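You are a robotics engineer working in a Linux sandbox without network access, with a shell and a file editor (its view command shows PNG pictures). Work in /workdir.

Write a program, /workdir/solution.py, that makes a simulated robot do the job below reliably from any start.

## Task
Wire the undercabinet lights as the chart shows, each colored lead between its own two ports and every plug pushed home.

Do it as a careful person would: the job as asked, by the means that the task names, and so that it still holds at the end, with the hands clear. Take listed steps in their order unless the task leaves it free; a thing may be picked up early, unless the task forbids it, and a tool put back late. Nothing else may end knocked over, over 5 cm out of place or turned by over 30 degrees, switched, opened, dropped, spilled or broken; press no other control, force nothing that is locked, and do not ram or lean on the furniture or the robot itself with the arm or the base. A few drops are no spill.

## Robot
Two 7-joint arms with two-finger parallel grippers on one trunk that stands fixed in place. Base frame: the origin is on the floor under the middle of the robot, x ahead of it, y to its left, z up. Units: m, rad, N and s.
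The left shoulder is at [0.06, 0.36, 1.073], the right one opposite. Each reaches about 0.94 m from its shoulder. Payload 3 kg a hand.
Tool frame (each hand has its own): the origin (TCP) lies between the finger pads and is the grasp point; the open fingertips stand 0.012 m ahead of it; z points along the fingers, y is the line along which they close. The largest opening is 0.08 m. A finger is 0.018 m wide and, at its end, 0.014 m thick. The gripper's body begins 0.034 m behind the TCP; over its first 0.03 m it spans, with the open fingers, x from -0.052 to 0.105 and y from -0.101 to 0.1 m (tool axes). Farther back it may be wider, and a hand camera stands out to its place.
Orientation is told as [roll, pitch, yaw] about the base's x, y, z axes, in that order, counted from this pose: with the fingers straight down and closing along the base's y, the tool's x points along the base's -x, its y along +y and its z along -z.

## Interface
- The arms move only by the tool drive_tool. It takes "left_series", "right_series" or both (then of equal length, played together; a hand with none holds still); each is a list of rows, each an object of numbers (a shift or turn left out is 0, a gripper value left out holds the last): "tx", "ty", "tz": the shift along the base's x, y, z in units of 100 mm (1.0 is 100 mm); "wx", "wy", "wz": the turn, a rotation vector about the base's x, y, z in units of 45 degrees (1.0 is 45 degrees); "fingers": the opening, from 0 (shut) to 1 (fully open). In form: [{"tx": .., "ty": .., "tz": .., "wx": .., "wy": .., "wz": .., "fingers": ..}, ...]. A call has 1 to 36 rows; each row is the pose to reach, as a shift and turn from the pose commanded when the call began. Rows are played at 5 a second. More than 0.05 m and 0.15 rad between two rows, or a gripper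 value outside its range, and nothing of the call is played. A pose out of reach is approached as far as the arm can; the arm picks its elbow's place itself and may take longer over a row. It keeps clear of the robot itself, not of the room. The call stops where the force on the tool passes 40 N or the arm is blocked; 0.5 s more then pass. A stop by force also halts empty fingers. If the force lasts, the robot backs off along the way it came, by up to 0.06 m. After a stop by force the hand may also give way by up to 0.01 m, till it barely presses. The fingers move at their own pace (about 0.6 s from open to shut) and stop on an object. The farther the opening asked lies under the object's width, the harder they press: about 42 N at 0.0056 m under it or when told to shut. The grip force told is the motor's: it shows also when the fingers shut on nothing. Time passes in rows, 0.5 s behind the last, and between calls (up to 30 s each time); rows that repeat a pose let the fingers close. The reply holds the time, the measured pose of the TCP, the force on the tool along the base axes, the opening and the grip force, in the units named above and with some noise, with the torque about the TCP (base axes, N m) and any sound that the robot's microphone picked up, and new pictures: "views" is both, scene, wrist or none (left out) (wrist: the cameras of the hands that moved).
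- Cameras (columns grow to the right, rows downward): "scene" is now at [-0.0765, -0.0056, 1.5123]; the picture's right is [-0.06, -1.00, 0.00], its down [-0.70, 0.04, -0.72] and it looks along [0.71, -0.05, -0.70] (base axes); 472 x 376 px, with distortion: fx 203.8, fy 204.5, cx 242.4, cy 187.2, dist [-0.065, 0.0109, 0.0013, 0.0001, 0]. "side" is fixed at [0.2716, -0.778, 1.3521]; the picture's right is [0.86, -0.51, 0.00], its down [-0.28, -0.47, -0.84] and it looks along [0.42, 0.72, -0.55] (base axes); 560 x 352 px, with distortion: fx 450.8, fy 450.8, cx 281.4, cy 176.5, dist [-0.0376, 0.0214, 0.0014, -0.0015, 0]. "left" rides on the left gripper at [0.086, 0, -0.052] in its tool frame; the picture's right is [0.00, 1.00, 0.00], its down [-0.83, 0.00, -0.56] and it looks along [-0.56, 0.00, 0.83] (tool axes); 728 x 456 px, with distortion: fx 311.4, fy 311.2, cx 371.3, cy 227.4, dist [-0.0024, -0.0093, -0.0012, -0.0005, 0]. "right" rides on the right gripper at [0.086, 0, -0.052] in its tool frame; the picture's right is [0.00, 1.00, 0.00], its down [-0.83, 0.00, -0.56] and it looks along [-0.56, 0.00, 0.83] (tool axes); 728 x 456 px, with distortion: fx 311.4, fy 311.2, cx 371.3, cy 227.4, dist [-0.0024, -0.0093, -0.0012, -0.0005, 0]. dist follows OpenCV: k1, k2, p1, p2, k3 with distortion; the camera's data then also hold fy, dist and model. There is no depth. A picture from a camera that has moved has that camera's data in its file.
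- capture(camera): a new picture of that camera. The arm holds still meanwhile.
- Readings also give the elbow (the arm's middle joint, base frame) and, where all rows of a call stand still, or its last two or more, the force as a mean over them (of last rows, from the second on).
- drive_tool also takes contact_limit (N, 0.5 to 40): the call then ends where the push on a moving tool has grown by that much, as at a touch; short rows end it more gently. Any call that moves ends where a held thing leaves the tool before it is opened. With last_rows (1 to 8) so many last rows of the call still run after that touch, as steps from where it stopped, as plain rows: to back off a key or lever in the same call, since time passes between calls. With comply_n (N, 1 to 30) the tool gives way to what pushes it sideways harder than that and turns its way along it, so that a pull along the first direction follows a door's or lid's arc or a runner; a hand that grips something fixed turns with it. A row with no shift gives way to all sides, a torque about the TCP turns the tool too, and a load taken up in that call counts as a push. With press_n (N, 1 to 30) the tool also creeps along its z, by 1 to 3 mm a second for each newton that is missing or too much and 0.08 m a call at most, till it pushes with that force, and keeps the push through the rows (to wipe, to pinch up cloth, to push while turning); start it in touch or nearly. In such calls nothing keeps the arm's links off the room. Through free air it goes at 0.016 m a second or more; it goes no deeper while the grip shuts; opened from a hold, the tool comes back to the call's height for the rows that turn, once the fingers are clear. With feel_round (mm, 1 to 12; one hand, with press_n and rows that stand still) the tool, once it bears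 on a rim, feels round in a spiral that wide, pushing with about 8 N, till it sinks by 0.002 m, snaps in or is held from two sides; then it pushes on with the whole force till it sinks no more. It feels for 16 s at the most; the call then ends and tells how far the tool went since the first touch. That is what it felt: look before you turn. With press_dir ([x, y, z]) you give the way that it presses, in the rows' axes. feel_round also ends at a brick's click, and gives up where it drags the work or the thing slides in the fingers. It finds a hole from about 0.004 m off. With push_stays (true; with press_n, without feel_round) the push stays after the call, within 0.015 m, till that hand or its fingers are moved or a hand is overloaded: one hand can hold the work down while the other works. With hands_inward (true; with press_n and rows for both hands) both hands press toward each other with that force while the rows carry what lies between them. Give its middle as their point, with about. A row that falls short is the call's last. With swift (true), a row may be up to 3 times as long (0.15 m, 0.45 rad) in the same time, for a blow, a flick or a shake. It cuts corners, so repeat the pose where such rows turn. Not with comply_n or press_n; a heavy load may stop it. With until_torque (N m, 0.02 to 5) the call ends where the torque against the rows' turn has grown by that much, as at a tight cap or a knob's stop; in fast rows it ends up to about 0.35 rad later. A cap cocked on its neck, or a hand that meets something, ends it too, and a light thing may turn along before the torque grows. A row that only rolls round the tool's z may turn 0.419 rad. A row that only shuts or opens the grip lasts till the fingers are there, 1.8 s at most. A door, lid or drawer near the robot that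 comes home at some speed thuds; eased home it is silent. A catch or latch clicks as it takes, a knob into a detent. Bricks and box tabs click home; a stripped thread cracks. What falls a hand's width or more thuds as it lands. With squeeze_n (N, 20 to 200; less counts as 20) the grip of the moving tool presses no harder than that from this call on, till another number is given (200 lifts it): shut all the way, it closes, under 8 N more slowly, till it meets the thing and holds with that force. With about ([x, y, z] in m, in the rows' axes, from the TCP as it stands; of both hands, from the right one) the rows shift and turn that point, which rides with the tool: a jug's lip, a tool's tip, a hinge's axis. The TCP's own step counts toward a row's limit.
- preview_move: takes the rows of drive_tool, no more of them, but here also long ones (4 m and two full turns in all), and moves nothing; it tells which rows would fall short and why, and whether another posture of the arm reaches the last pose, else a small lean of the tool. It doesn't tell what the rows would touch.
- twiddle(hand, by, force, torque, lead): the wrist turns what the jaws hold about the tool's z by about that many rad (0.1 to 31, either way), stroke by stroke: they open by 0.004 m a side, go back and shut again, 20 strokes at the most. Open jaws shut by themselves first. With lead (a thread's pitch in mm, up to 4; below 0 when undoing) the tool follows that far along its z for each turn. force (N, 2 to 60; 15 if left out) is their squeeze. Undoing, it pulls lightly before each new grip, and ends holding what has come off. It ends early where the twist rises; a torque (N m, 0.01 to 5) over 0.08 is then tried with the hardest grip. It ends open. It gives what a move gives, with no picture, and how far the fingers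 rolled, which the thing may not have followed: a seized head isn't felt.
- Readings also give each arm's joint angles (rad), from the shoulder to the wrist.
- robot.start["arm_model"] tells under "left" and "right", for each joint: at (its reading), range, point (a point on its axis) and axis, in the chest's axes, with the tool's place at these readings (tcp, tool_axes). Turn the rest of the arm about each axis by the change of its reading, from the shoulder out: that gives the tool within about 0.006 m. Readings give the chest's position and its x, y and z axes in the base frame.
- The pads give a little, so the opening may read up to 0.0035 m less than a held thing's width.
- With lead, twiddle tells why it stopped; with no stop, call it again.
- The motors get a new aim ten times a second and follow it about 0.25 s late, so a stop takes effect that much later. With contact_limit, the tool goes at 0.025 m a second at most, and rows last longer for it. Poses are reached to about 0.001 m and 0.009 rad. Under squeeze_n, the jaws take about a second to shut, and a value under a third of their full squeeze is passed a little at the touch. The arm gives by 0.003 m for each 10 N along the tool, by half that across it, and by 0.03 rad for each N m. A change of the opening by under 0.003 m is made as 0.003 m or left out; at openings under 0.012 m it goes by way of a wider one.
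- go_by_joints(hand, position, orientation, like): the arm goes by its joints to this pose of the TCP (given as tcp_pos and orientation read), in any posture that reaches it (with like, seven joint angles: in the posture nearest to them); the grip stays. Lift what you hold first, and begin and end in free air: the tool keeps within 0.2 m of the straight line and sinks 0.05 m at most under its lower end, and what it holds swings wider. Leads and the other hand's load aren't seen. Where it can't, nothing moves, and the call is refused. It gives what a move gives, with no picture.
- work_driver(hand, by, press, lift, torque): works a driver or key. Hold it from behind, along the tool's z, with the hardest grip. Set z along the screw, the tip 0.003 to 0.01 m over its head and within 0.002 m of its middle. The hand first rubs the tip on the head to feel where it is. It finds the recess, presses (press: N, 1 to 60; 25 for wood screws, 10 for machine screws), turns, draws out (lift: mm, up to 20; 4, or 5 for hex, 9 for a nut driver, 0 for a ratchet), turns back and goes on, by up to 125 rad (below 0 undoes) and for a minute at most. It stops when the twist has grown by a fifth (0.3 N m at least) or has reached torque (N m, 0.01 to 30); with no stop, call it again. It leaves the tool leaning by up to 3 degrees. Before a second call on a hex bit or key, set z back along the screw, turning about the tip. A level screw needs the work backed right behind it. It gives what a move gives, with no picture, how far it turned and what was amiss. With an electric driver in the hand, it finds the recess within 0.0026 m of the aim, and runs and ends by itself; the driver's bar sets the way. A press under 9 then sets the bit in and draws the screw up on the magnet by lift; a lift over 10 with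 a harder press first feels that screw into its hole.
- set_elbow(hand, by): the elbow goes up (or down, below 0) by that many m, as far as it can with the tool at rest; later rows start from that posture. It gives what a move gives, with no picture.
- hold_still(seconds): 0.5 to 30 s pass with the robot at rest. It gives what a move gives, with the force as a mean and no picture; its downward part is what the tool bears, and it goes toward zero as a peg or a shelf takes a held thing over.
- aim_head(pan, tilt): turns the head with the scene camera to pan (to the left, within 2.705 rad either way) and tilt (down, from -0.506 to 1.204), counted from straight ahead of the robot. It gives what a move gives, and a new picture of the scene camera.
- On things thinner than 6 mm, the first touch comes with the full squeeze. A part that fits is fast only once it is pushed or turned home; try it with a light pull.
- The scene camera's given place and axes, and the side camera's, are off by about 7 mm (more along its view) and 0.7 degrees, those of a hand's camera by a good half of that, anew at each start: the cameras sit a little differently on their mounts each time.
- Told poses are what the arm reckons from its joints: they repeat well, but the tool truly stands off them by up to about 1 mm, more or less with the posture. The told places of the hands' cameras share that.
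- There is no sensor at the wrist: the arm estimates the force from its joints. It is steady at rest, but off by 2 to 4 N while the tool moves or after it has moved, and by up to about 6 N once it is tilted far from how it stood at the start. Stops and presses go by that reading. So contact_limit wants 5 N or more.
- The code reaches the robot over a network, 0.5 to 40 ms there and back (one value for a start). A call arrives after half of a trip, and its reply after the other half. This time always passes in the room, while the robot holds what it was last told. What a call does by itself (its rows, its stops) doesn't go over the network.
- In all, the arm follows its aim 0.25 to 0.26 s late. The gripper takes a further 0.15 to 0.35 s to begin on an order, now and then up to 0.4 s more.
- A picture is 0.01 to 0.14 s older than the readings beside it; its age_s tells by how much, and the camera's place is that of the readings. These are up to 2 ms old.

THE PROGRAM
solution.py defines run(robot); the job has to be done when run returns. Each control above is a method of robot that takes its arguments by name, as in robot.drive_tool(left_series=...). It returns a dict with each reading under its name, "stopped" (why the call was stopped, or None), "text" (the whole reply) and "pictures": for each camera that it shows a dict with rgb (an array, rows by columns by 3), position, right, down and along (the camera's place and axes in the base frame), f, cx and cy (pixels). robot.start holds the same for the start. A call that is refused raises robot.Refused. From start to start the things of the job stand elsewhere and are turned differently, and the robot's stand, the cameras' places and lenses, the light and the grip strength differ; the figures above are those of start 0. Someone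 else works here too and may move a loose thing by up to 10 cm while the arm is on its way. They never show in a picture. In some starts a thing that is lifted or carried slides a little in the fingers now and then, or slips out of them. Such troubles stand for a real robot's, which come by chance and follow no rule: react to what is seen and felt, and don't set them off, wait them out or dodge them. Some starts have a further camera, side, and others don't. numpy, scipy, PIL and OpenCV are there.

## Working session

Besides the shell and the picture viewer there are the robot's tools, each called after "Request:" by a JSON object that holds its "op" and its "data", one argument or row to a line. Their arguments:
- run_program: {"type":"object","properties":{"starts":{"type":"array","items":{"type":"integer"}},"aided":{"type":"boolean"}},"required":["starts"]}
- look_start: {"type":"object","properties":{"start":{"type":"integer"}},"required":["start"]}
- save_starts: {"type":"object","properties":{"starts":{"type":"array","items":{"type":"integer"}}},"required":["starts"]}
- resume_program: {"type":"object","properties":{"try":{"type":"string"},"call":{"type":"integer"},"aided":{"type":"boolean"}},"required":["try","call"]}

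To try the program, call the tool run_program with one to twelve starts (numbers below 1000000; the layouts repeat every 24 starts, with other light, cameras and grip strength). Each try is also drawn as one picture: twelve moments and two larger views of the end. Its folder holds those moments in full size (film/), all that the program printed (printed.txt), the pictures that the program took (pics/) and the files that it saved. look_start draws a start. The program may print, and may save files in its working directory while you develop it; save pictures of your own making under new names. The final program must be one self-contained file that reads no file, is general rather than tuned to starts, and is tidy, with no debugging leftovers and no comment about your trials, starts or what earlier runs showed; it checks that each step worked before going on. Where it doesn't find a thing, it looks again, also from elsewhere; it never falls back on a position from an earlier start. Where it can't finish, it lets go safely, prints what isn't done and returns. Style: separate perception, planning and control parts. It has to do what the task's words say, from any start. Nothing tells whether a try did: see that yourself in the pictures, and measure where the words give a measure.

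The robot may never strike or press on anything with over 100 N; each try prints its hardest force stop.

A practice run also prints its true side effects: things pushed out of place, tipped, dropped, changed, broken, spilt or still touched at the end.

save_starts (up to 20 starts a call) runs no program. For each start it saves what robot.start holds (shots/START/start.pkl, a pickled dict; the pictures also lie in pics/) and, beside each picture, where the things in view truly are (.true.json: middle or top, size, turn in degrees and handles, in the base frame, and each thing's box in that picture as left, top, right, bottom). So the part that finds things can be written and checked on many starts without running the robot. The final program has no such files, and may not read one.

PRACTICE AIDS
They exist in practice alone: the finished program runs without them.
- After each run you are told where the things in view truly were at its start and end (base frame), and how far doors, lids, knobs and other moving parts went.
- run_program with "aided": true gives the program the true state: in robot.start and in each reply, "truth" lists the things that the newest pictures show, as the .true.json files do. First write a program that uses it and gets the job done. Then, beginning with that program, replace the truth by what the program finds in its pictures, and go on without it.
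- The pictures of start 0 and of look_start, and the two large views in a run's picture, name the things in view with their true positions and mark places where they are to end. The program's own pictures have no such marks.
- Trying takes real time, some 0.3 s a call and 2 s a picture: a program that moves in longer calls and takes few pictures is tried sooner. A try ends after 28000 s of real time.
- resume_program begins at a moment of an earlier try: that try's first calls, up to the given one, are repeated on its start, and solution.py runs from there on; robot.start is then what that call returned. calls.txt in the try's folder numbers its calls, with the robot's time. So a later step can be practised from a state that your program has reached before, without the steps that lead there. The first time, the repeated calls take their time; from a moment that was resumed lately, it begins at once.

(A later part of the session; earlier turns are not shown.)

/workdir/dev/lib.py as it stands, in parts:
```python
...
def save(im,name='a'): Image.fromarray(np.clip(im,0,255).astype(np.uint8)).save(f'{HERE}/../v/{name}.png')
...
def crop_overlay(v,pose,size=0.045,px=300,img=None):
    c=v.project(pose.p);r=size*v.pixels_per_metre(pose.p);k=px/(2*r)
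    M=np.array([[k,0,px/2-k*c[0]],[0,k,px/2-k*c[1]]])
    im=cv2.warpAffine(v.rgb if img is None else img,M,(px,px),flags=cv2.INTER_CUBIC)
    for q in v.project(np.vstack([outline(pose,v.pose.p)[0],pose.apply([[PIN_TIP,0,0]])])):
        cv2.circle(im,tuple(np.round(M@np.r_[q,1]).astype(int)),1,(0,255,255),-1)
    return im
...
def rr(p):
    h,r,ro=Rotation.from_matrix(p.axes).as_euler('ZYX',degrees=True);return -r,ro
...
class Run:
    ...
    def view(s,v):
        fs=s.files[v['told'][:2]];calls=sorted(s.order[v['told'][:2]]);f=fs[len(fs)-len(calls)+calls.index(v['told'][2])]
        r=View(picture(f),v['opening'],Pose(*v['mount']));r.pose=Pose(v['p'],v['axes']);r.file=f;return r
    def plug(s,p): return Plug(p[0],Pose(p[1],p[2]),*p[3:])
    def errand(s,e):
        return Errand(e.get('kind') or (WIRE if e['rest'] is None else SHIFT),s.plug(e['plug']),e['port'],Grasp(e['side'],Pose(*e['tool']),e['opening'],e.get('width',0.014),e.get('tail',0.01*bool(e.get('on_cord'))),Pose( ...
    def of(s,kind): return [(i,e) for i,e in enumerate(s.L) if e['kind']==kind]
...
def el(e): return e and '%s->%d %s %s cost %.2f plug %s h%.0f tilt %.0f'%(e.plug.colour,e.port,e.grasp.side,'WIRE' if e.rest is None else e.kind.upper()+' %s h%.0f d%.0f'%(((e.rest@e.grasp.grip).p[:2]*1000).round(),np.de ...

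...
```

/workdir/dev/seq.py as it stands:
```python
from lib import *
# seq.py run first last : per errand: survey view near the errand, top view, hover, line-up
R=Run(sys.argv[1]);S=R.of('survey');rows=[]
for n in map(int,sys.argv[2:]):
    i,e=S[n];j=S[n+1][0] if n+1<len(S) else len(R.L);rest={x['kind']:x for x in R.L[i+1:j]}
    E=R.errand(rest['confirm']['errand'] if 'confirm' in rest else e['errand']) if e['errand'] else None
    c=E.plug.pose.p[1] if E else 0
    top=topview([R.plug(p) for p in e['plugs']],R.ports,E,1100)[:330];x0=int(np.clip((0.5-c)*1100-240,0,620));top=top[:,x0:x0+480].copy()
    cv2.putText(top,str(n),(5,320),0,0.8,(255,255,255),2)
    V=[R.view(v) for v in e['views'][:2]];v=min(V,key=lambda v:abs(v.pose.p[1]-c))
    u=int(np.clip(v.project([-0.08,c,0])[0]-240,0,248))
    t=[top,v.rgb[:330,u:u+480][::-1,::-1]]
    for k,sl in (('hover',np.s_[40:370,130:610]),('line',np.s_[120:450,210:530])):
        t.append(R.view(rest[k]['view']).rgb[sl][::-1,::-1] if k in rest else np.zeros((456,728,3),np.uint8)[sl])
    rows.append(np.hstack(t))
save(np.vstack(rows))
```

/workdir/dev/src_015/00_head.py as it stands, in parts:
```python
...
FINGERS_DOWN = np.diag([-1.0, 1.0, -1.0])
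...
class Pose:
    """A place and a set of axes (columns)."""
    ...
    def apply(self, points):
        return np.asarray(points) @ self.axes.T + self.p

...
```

View /workdir/v/a.png

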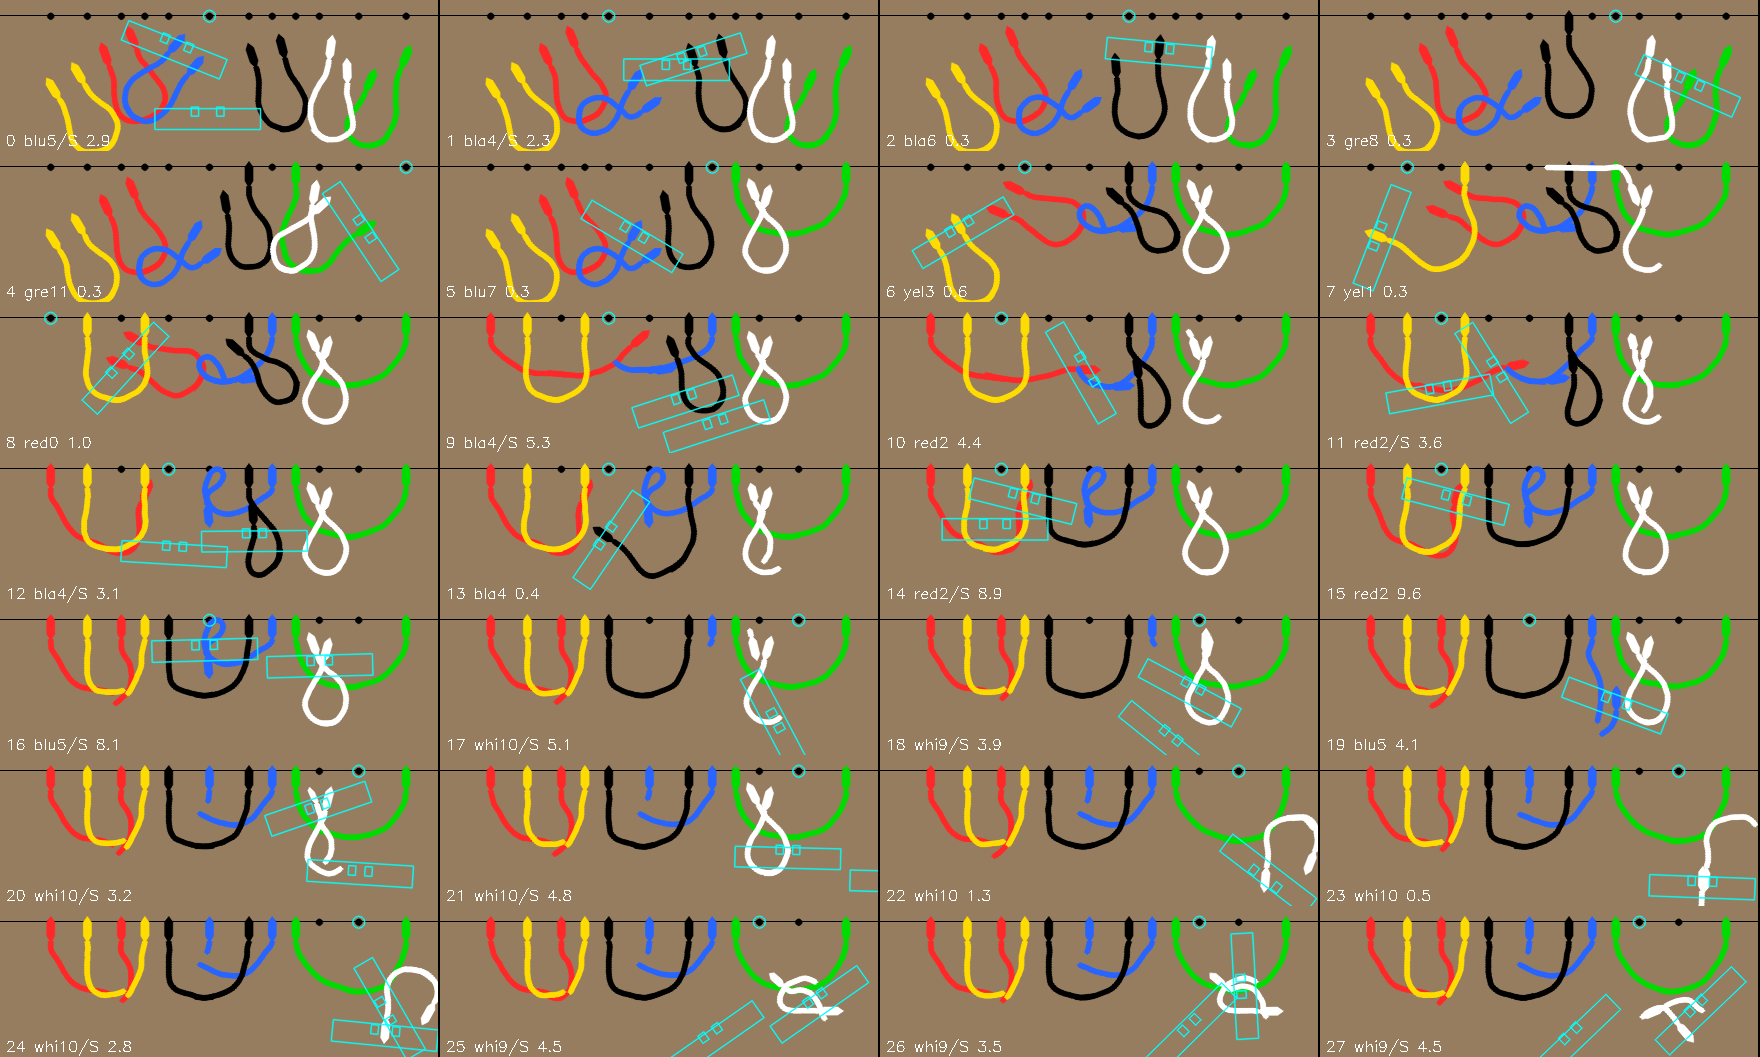

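View /workdir/v/b.png

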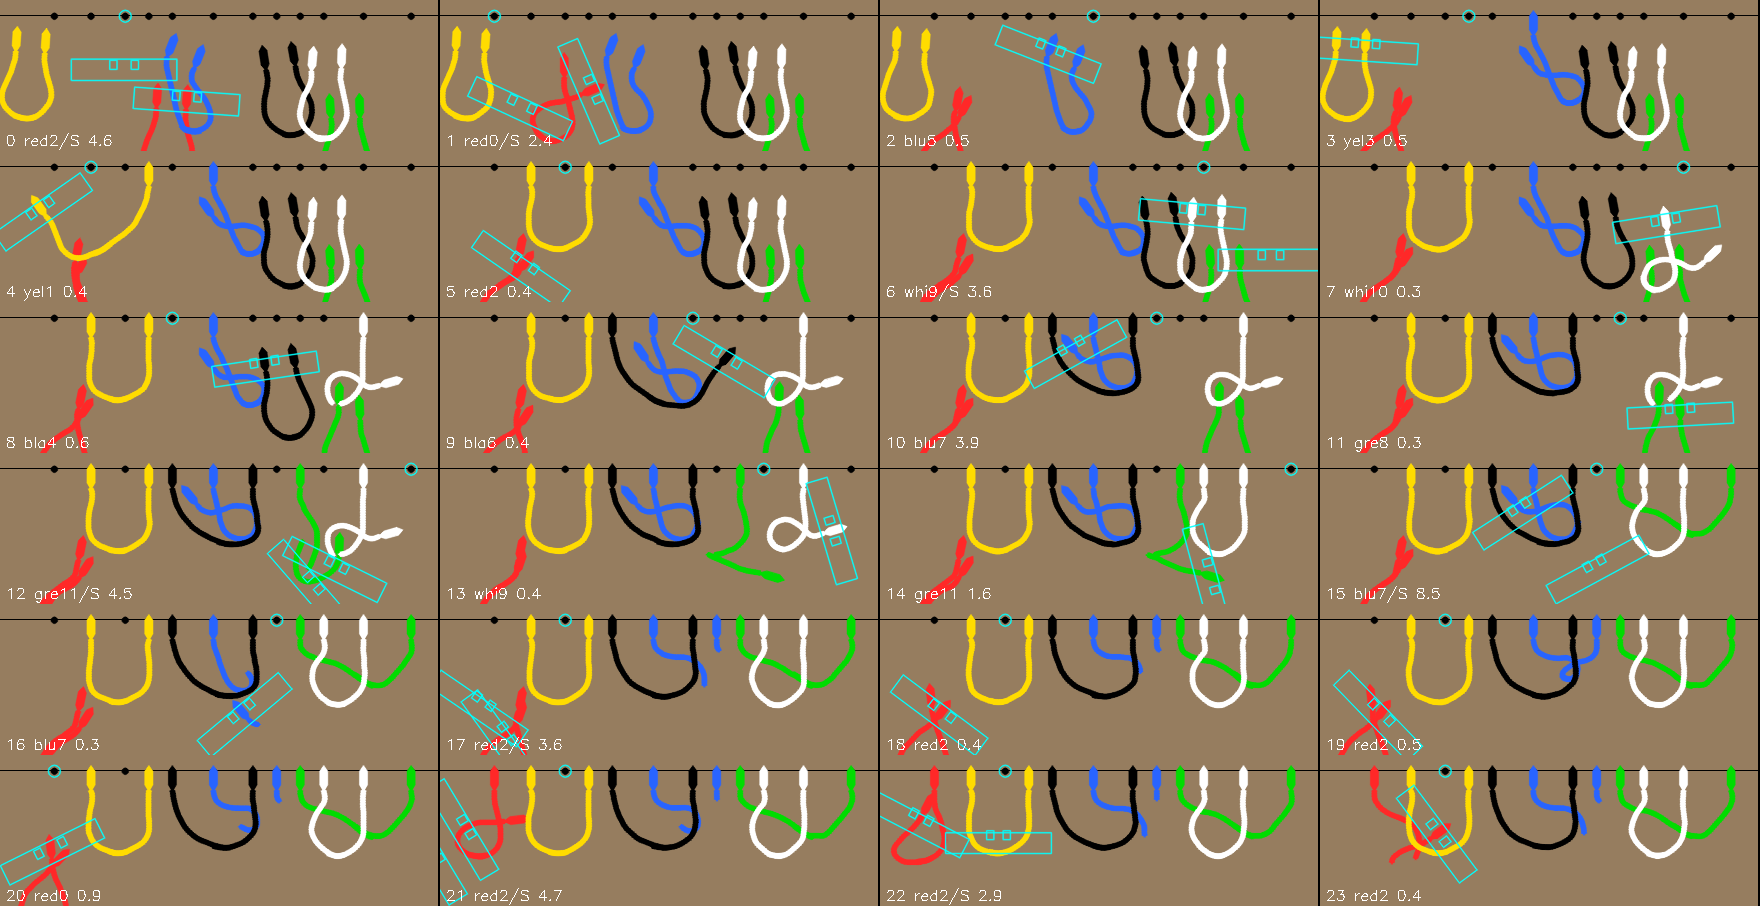

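```bash
cd /workdir/dev; grep -B3 -h "hover Setback" ../runs/015_start2028/log.txt | cut -c1-260; cat > t46.py <<'EOF'
from lib import *
t=[]
for d in sorted(glob.glob('../runs/%s_*'%sys.argv[1])):
    R=Run(os.path.basename(d));L=R.L
    for i,e in enumerate(L):
        if e['kind']=='push' and not e['ok']:
            ln=L[i-1];hv=[x for x in L[:i] if x['kind']=='hover'][-1];cf=R.errand([x for x in L[:i] if x['kind']=='confirm'][-1]['errand'])
            n=sum(x['kind']=='survey' for x in L[:i])-1
            P=Pose(*ln['tool'])@Pose(*ln['grip'])
            print(os.path.basename(d),n,el(cf),'rise,roll',np.round(rr(cf.plug.pose)),'call',ln['call'])
            t.append(np.vstack([crop_overlay(R.view(hv['view']),cf.plug.pose,0.04,340)[::-1,::-1],crop_overlay(R.view(ln['view']),P,0.035,340)[::-1,::-1]]))
save(np.hstack(t))
EOF
python t46.py 015
```

```text
  #230 drive_tool t 541.8 [('l', 4), ('r', 4)] {'views': 'wrist'}  
SURVEY 17 cpu 1.1 views 4 plugs 11  filled [0, 1, 2, 3, 4, 6, 7, 8, 11] white->10 right TOW tail 150 from [-192. -219.   12.] to [-200. -519.   27.] cost 5.05 plug [-52.9, -177.9, 15.7] h-166 r-4 open 18 tilt 3 tw 0 grip [-29.0, 142.1, -2.1]
  #231 drive_tool t 545.6 [('l', 11), ('r', 11)]   
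!! hover Setback the hand did not get over the plug
--
  #235 drive_tool t 553.0 [('l', 4), ('r', 4)] {'views': 'wrist'}  
SURVEY 18 cpu 0.9 views 4 plugs 11 ['white'] filled [0, 1, 2, 3, 4, 6, 7, 8, 11] white->9 right SHIFT [-155.0, -174.0, 8.0] h-25 r0 cost 3.93 plug [-54.0, -204.0, 7.0] h-14 r0 open 18 tilt 19 tw 0 grip [-72.8, 9.8, 33.5]
  #236 drive_tool t 556.0 [('l', 8), ('r', 8)]   
!! hover Setback the hand did not get over the plug
015_start2030 13 red->2 left WIRE cost 2.81 plug [-161.  232.    7.] h-92 tilt 18 rise,roll [-0.  0.] call 195
015_start2031 10 white->10 right WIRE cost 1.90 plug [-124. -224.   11.] h-92 tilt 12 rise,roll [-8. -1.] call 153
015_start2031 11 white->10 right WIRE cost 0.68 plug [ -20. -259.   31.] h-17 tilt 24 rise,roll [ 2. -0.] call 171
015_start2035 17 black->6 right WIRE cost 1.50 plug [-217.   10.   10.] h-113 tilt 18 rise,roll [-25.   1.] call 246
015_start2036 3 red->2 left WIRE cost 0.35 plug [-177.  199.    7.] h14 tilt 12 rise,roll [-0.  0.] call 68
015_start2036 12 blue->5 right WIRE cost 2.97 plug [-156.   20.    7.] h12 tilt 12 rise,roll [-0. -0.] call 188
```

View /workdir/v/a.png

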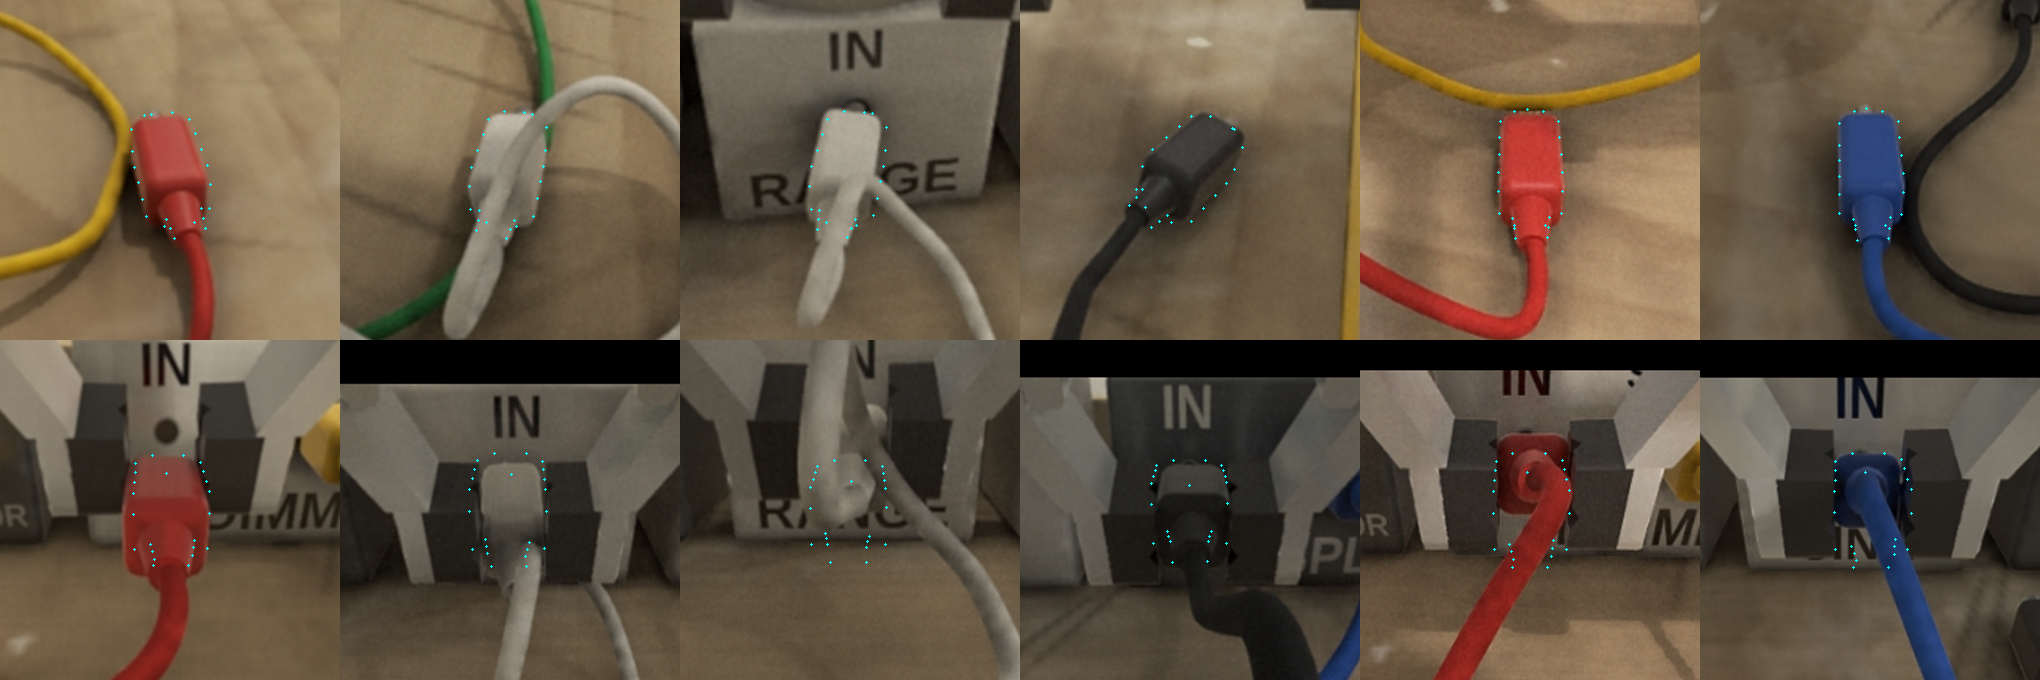

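```bash
cd /workdir/dev; sed -n '/^SURVEY 16 /,/^SURVEY 20 /p' ../runs/015_start2028/log.txt | cut -c1-200; python - <<'EOF'
from lib import *
R=Run('015_start2028');S=R.of('survey')
for n in (16,17,18,19):
    E=R.errand(S[n][1]['errand']);T=E.grasp.tool
    print(n,E.grasp.side,T.p.round(3),np.round(Rotation.from_matrix(T.axes@FINGERS_DOWN).as_euler('ZYX',degrees=True)),(R.bench['right'].apply(T.p)).round(3))
    for v in S[n][1]['views'][:4]: print('    ',np.round(v['p'],3),np.round(v['axes'][:,2],2))
EOF
python seq.py 015_start2028 16 17 19 22
```

```text
SURVEY 16 cpu 1.3 views 4 plugs 12  filled [0, 1, 2, 3, 4, 6, 7, 8, 11] blue->5 right TOW tail 150 from [-50.  31.  14.] to [ -80. -189.   29.] cost 8.12 plug [-89.0, 24.3, 11.6] h-174 r-23 open 21 ti
  #220 drive_tool t 514.6 [('l', 10), ('r', 10)]   
  #221 capture t 514.6 [] {'camera': 'right'}  
 confirm cpu 0.3 blue->5 right TOW tail 150 from [-50.  31.  14.] to [ -80. -189.   29.] cost 8.27 plug [-89.0, 24.0, 11.5] h-173 r-22 open 21 tilt 10 tw -10 grip [38.9, 1.3, -6.5]
  #222 drive_tool t 515.7 [('r', 1)]  ([0.74, -0.119, 0.7882], [0.0, 1.0, 0.0], 0.0213)  
  #223 drive_tool t 517.6 [('r', 7)] {'contact_limit': 10.0} ([0.7474, -0.1184, 0.7539], [0.0, 2.0, 1.0], 0.0213)  
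  #224 drive_tool t 518.7 [('r', 1)]  ([0.7474, -0.1185, 0.7538], [0.0, 1.0, 0.0], 0.0026)  
  #225 drive_tool t 531.2 [('r', 10)] {'contact_limit': 14.0} ([0.7177, -0.3387, 0.7802], [1.0, 1.0, 1.0], 0.0026)  
  #226 drive_tool t 532.3 [('r', 3)] {'contact_limit': 8.0} ([0.7181, -0.3388, 0.7687], [-0.0, 2.0, 1.0], 0.0026)  
  #227 drive_tool t 533.6 [('r', 2)]  ([0.7181, -0.3389, 0.7688], [0.0, 1.0, 1.0], 0.0235)  
  #228 drive_tool t 537.8 [('r', 3)] {'contact_limit': 14.0} ([0.6994, -0.3395, 0.8574], [2.0, 2.0, 1.0], 0.0236)  
  #229 drive_tool t 540.4 [('l', 10), ('r', 10)] {'views': 'wrist'}  
  #230 drive_tool t 541.8 [('l', 4), ('r', 4)] {'views': 'wrist'}  
SURVEY 17 cpu 1.1 views 4 plugs 11  filled [0, 1, 2, 3, 4, 6, 7, 8, 11] white->10 right TOW tail 150 from [-192. -219.   12.] to [-200. -519.   27.] cost 5.05 plug [-52.9, -177.9, 15.7] h-166 r-4 open
  #231 drive_tool t 545.6 [('l', 11), ('r', 11)]   
!! hover Setback the hand did not get over the plug
  #232 drive_tool t 546.7 [('r', 2)]  ([0.6015, -0.3695, 0.8178], [0.0, 2.0, 1.0], 0.024)  
  #233 drive_tool t 548.9 [('r', 2)] {'contact_limit': 14.0} ([0.6, -0.3692, 0.8597], [0.0, 1.0, 1.0], 0.024)  
  #234 drive_tool t 551.5 [('l', 10), ('r', 10)] {'views': 'wrist'}  
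  #235 drive_tool t 553.0 [('l', 4), ('r', 4)] {'views': 'wrist'}  
SURVEY 18 cpu 0.9 views 4 plugs 11 ['white'] filled [0, 1, 2, 3, 4, 6, 7, 8, 11] white->9 right SHIFT [-155.0, -174.0, 8.0] h-25 r0 cost 3.93 plug [-54.0, -204.0, 7.0] h-14 r0 open 18 tilt 19 tw 0 gri
  #236 drive_tool t 556.0 [('l', 8), ('r', 8)]   
!! hover Setback the hand did not get over the plug
  #237 drive_tool t 557.1 [('r', 2)]  ([0.6479, -0.3209, 0.818], [1.0, 0.0, 0.0], 0.024)  
  #238 drive_tool t 559.3 [('r', 2)] {'contact_limit': 14.0} ([0.6361, -0.3159, 0.8567], [2.0, 0.0, 0.0], 0.024)  
  #239 drive_tool t 561.9 [('l', 10), ('r', 10)] {'views': 'wrist'}  
  #240 drive_tool t 563.5 [('l', 4), ('r', 4)] {'views': 'wrist'}  
SURVEY 19 cpu 1.1 views 4 plugs 12  filled [0, 1, 2, 3, 4, 6, 7, 8, 11] blue->5 right WIRE cost 4.07 plug [-150.2, -144.2, 7.1] h-0 r-0 open 28 tilt 12 tw -20 grip [-3.9, -0.0, 12.8]
  #241 drive_tool t 566.6 [('l', 8), ('r', 8)]   
  #242 capture t 566.6 [] {'camera': 'right'}  
 confirm cpu 0.2 blue->5 right WIRE cost 5.71 plug [-150.2, -144.0, 7.0] h-0 r-0 open 27 tilt 24 tw 0 grip [-2.0, -0.0, 14.9]
  #243 drive_tool t 568.3 [('r', 5)]  ([0.6256, -0.2936, 0.7914], [0.0, -0.0, 3.0], 0.0286)  
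  #244 drive_tool t 570.4 [('r', 8)] {'contact_limit': 10.0} ([0.6395, -0.2938, 0.7589], [-0.0, 1.0, 1.0], 0.0286)  
  #245 drive_tool t 571.5 [('r', 1)]  ([0.6398, -0.2938, 0.7599], [-1.0, 2.0, 1.0], 0.0129)  
  #246 drive_tool t 583.2 [('r', 10)] {'contact_limit': 14.0} ([0.7382, -0.1278, 0.7874], [-0.0, -0.0, 2.0], 0.0129)  
  #247 capture t 583.2 [] {'camera': 'right'}  
  #248 drive_tool t 585.8 [('r', 8)] {'contact_limit': 12.0} ([0.77, -0.1276, 0.7875], [-1.0, -0.0, 1.0], 0.0129) stopped in row 8 (right hand): the force on the tool changed by as much as was asked; 
  #249 drive_tool t 587.7 [('r', 5)] {'contact_limit': 33.0} ([0.7758, -0.1277, 0.7876], [-4.0, -2.0, 2.0], 0.0129) stopped in row 5 (right hand): the force on the tool changed by as much as was asked
 PUSH ok [-14.0, 21.7, 34.7] h0 r-0
  #250 drive_tool t 588.8 [('r', 2)]  ([0.777, -0.1269, 0.7876], [-0.0, 2.0, 1.0], 0.024)  
  #251 drive_tool t 592.1 [('r', 3)] {'contact_limit': 14.0} ([0.7482, -0.1264, 0.8534], [0.0, 1.0, 1.0], 0.024)  
  #252 drive_tool t 595.4 [('l', 10), ('r', 10)] {'views': 'wrist'}  
  #253 drive_tool t 597.0 [('l', 4), ('r', 4)] {'views': 'wrist'}  
SURVEY 20 cpu 0.9 views 4 plugs 12  filled [0, 1, 2, 3, 4, 5, 6, 7, 8, 11] white->10 right SHIFT [-170.0, -266.3, 18.5] h0 r-44 cost 3.19 plug [-47.7, -176.3, 17.5] h23 r-44 open 18 tilt 50 tw 0 grip 
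16 right [-0.05   0.031  0.014] [  2. -13.   0.] [ 0.747 -0.118  0.753]
     [-0.19   0.171  0.285] [ 0.34  0.01 -0.94]
     [-0.151 -0.147  0.281] [ 0.34  0.01 -0.94]
     [-0.255  0.238  0.244] [ 0.57  0.01 -0.82]
     [-0.257 -0.237  0.24 ] [ 0.57  0.01 -0.82]
17 right [-0.192 -0.219  0.012] [-62.  -2.   0.] [ 0.606 -0.368  0.752]
     [-0.19   0.171  0.283] [ 0.33  0.01 -0.94]
     [-0.149 -0.146  0.281] [ 0.33 -0.   -0.94]
     [-0.254  0.238  0.243] [ 0.56  0.01 -0.83]
     [-0.253 -0.229  0.234] [ 0.57 -0.03 -0.82]
18 right [-0.129 -0.175  0.014] [-28. -19.   0.] [ 0.669 -0.325  0.754]
     [-0.19   0.17   0.283] [ 0.34  0.01 -0.94]
     [-0.15  -0.147  0.281] [ 0.34  0.   -0.94]
     [-0.255  0.239  0.242] [ 0.57  0.01 -0.82]
     [-0.253 -0.227  0.231] [ 0.58 -0.03 -0.81]
19 right [-0.157 -0.144  0.019] [-20. -12.   0.] [ 0.641 -0.293  0.758]
     [-0.19   0.171  0.283] [ 0.34  0.01 -0.94]
     [-0.15  -0.147  0.281] [ 0.33  0.   -0.94]
     [-0.255  0.239  0.243] [ 0.56  0.   -0.83]
     [-0.256 -0.237  0.24 ] [ 0.56  0.01 -0.83]
```

View /workdir/v/a.png

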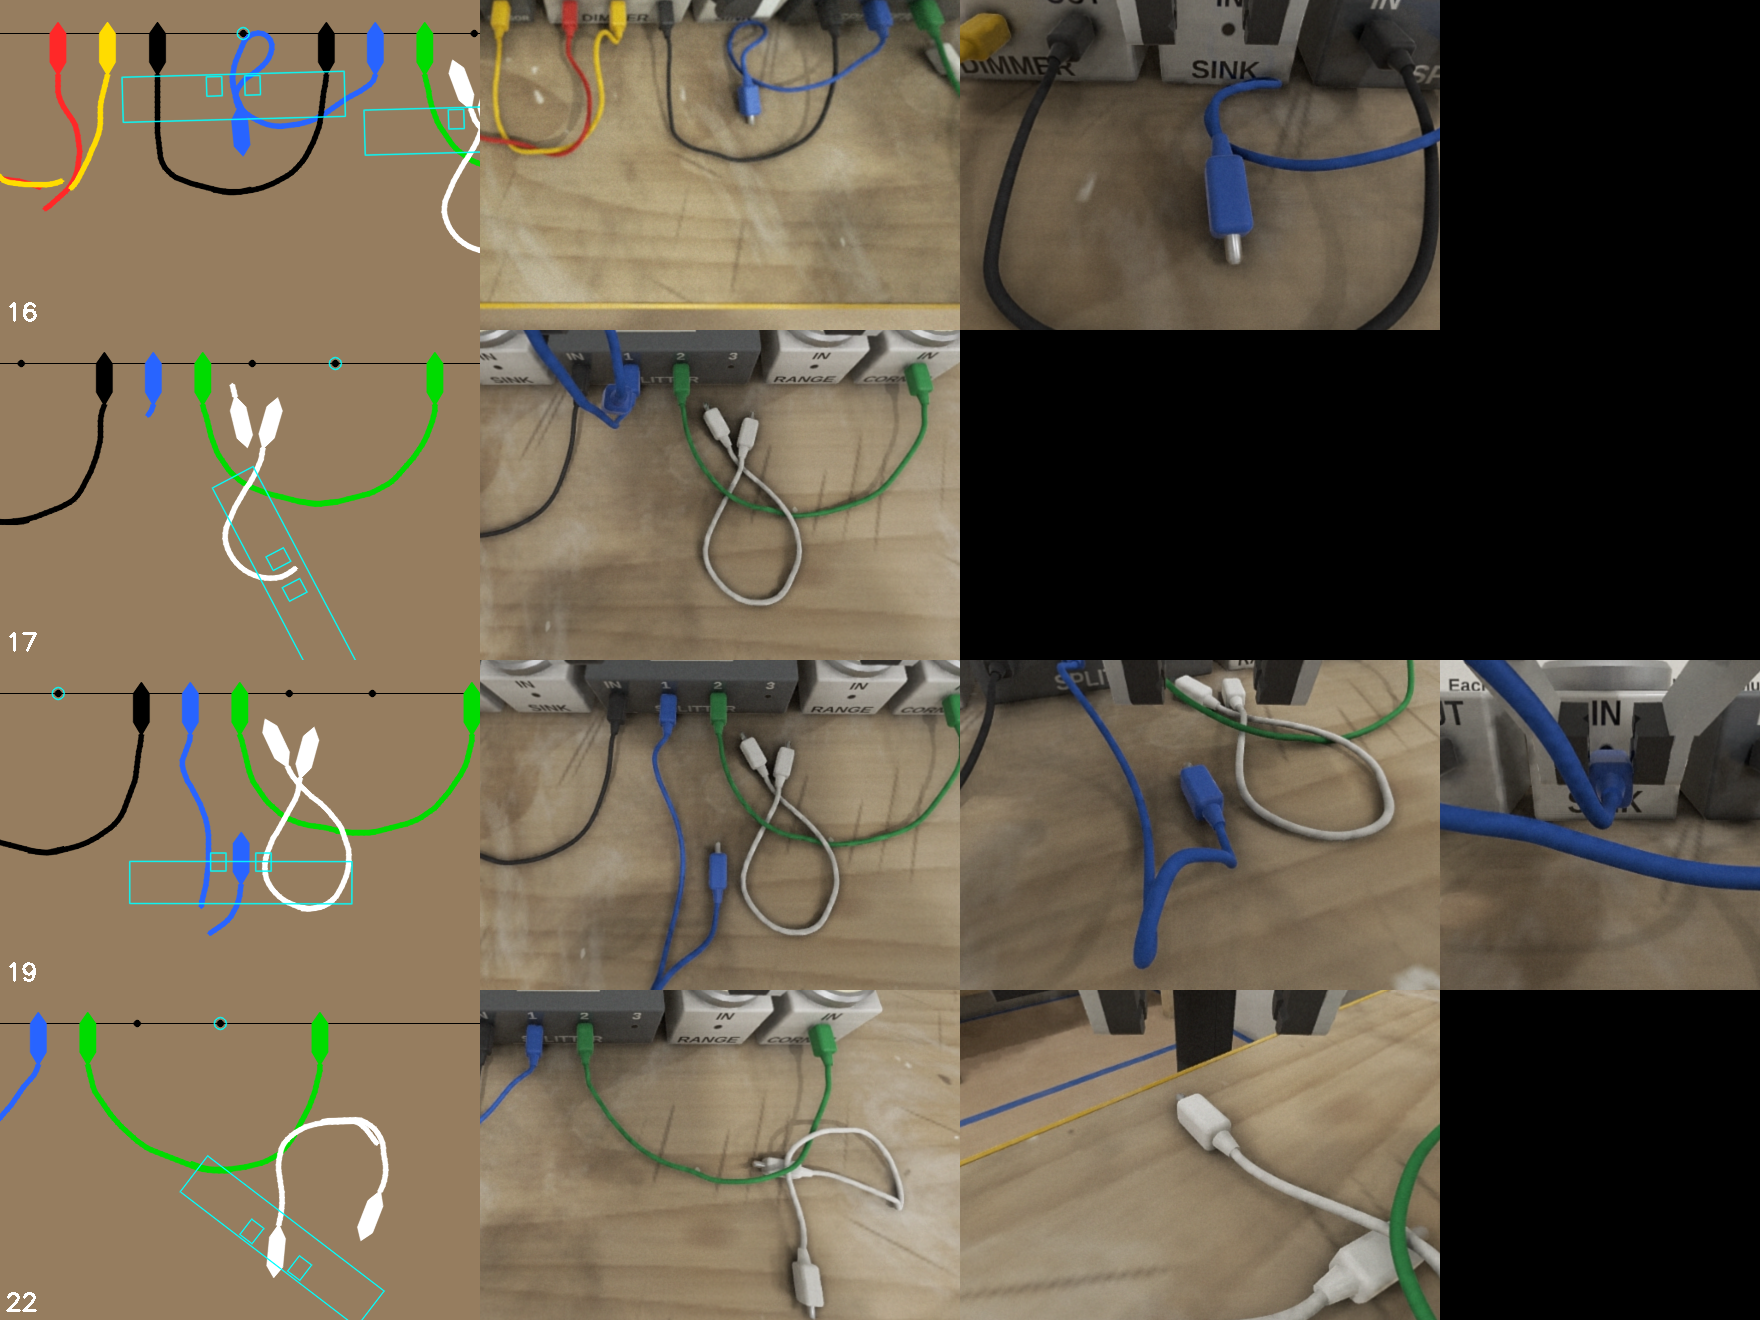

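```bash
cd /workdir/dev; wc -l src/*.py; cat src/55_order.py
```

```text
  119 src/00_head.py
  184 src/10_view.py
  168 src/20_bench.py
   47 src/30_colour.py
  301 src/35_plugs.py
  326 src/50_grasps.py
  136 src/55_order.py
  138 src/70_arms.py
  163 src/75_hand.py
  197 src/90_job.py
 1779 total
# --------------------------------------------------------------------------------------
# Planning: what to do next
# --------------------------------------------------------------------------------------

WIRE, SHIFT, TOW = "wire", "shift", "tow"
BASE_COSTS = {WIRE: 0.0, SHIFT: 2.0, TOW: 4.0}
REPEAT_COSTS = {WIRE: 0.5, SHIFT: 1.5, TOW: 1.0}
SNAGGING_COST = 3.0  # for a grasp that is likely to carry another cord along to the port


def winding(plug):
    """How far the cord turns to the left on its way from the plug, counted from straight back."""
    steps = np.diff(np.vstack([plug.pose.p, plug.cord[:31]]), axis=0)
    return np.unwrap(np.r_[plug.pose.heading, np.arctan2(-steps[:, 1], -steps[:, 0])])[-1]


def assign_ports(plugs, ports, chart):
    """The port for each loose plug, chosen so that its lead ends up without a twist."""
    targets = {}
    for colour in COLOURS:
        loose = [plug for plug in plugs if plug.colour == colour and plug.port is None]
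        free = [port for port, wanted in enumerate(chart)
                if wanted == colour and all(plug.port != port for plug in plugs)]
        if len(loose) < len(free):
            free.sort(key=lambda port: min((abs(ports[port, 1] - plug.pose.p[1]) for plug in loose), default=0))
        targets.update(zip(sorted(loose, key=lambda plug: -winding(plug) - 8.0 * plug.pose.p[1]), free))
    return targets


def covering_by_lead(pair, wired, loose, targets, ports):
    """How much one lead covers each loose plug once these of its plugs are wired.

    A lead curls up, so its own second plug ends under the cord unless it lies well inward of the first one's port.
    """
    pair = sorted(pair, key=lambda plug: targets.get(plug, plug.port))
    if not wired or len(pair) < 2:
        points = np.vstack([spheres_of(plug)[:, :2] for plug in pair])
        return np.array([0.0 if plug in pair else covering(points, plug.pose.p, plug.pose.heading, 0.004)
                         for plug in loose])
    loop = hanging_loop(*(home_pose(ports[targets[plug]]) if plug in wired else plug.pose for plug in pair))
    doubt = 0.025 if any(plug in targets and plug not in wired for plug in pair) else 0.015
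    left, right = (ports[targets.get(plug, plug.port), 1] for plug in pair)
    inward = {pair[0]: pair[0].pose.p[1] - right, pair[1]: left - pair[1].pose.p[1]}
    return np.array([ramp(inward[plug], 0.025, -0.005) if plug in pair
                     else covering(loop, plug.pose.p, plug.pose.heading, doubt) for plug in loose])


def trouble_ahead(targets, scene):
    """For each loose plug: how much covering is still to come, at best, if it is wired first."""
    loose = list(targets)
    pairs = [pair for colour in COLOURS if (pair := [plug for plug in scene.plugs if plug.colour == colour])]

    @cache
    def covered(lead, wired):
        return covering_by_lead(pairs[lead], wired, loose, targets, scene.ports)

    @cache
    def least(wired):
        now = sum(covered(lead, wired.intersection(pair)) for lead, pair in enumerate(pairs))
        return min((now[k] + least(wired | {plug}) for k, plug in enumerate(loose) if plug not in wired), default=0.0)

    return {plug: least(frozenset([plug])) for plug in loose}


@dataclass(frozen=True, eq=False)
class Errand:
    """Wire a plug to its port, or only shift or tow it to a better place, where the tool is at rest."""

    kind: str
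    plug: Plug
    port: int
    grasp: Grasp | None = None
    cost: float = IMPOSSIBLE
    rest: Pose | None = None


def best_of_each_hand(grasps, count):
    usable = sorted((grasp for grasp in grasps if grasp.cost < IMPOSSIBLE), key=lambda grasp: grasp.cost)
    return [grasp for side in SIDES for grasp in [grasp for grasp in usable if grasp.side == side][:count]]


def plan_errand(kind, plug, port, scene):
    mouth, errands = scene.ports[port], [Errand(kind, plug, port)]
    if kind != WIRE:
        find_grasps, find_place, count = ((shifting_grasps, resting_place, 1) if kind == SHIFT
                                          else (towing_grasps, towing_place, 10))
        for grasp in best_of_each_hand(find_grasps(plug, scene), count):
            rest, cost = find_place(grasp, plug, mouth, scene)
            errands.append(Errand(kind, plug, port, grasp, BASE_COSTS[kind] + grasp.cost + 0.3 * cost, rest))
    elif not plug.hidden:
        grasp = wiring_grasp(plug, mouth, scene)
        errands.append(Errand(kind, plug, port, grasp, grasp.cost + SNAGGING_COST * ramp(grasp.cost, 4.5, 6.0)))
    return min(errands, key=lambda errand: errand.cost)


def urgency(plug, mouth, scene):
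    """A half wired lead is best finished soon, the more so if wiring others will not free its plug."""
    wired = [other for other in scene.plugs if other.port is not None]
    if all(other.colour != plug.colour for other in wired):
        return 0.0
    return 5.0 if wiring_grasp(plug, mouth, replace(scene, plugs=wired + [plug])).cost > 3.0 else 1.0


def making_way(errand, targets, scene, tries):
    """A shift that takes a loose plug from where this errand's cord would come to lie on it, or None."""
    pair = [errand.plug, *scene.partners(errand.plug)]

    def covered(plug):
        return covering_by_lead(pair, {errand.plug}, [plug], targets, scene.ports)[0]

    for plug, port in targets.items():
        if plug not in pair and not tries[port, SHIFT] and covered(plug) > 0.5:
            shift = plan_errand(SHIFT, plug, port, scene)
            if shift.cost < 5.0 and covered(replace(plug, pose=shift.rest @ shift.grasp.grip)) < 0.3:
                return shift
    return None


def next_errand(scene, tries):
    """The most promising errand, or None; tries counts earlier errands by port and kind."""
    targets = assign_ports(scene.plugs, scene.ports, scene.chart)
    ahead = trouble_ahead(targets, scene)
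    can_wait = {plug: 2.5 * (ahead[plug] - min(ahead.values()))
                + (4.0 if plug.hidden else -urgency(plug, scene.ports[port], scene)) for plug, port in targets.items()}
    best, least = None, IMPOSSIBLE / 10
    for kind, (plug, port) in itertools.product((WIRE, SHIFT, TOW), targets.items()):
        burden = can_wait[plug] + REPEAT_COSTS[kind] * tries[port, kind]
        if burden + BASE_COSTS[kind] < least:
            errand = plan_errand(kind, plug, port, scene)
            if errand.cost + burden < least:
                best, least = errand, errand.cost + burden
    if best and best.kind == WIRE:
        return making_way(best, targets, scene, tries) or best
    return best
```

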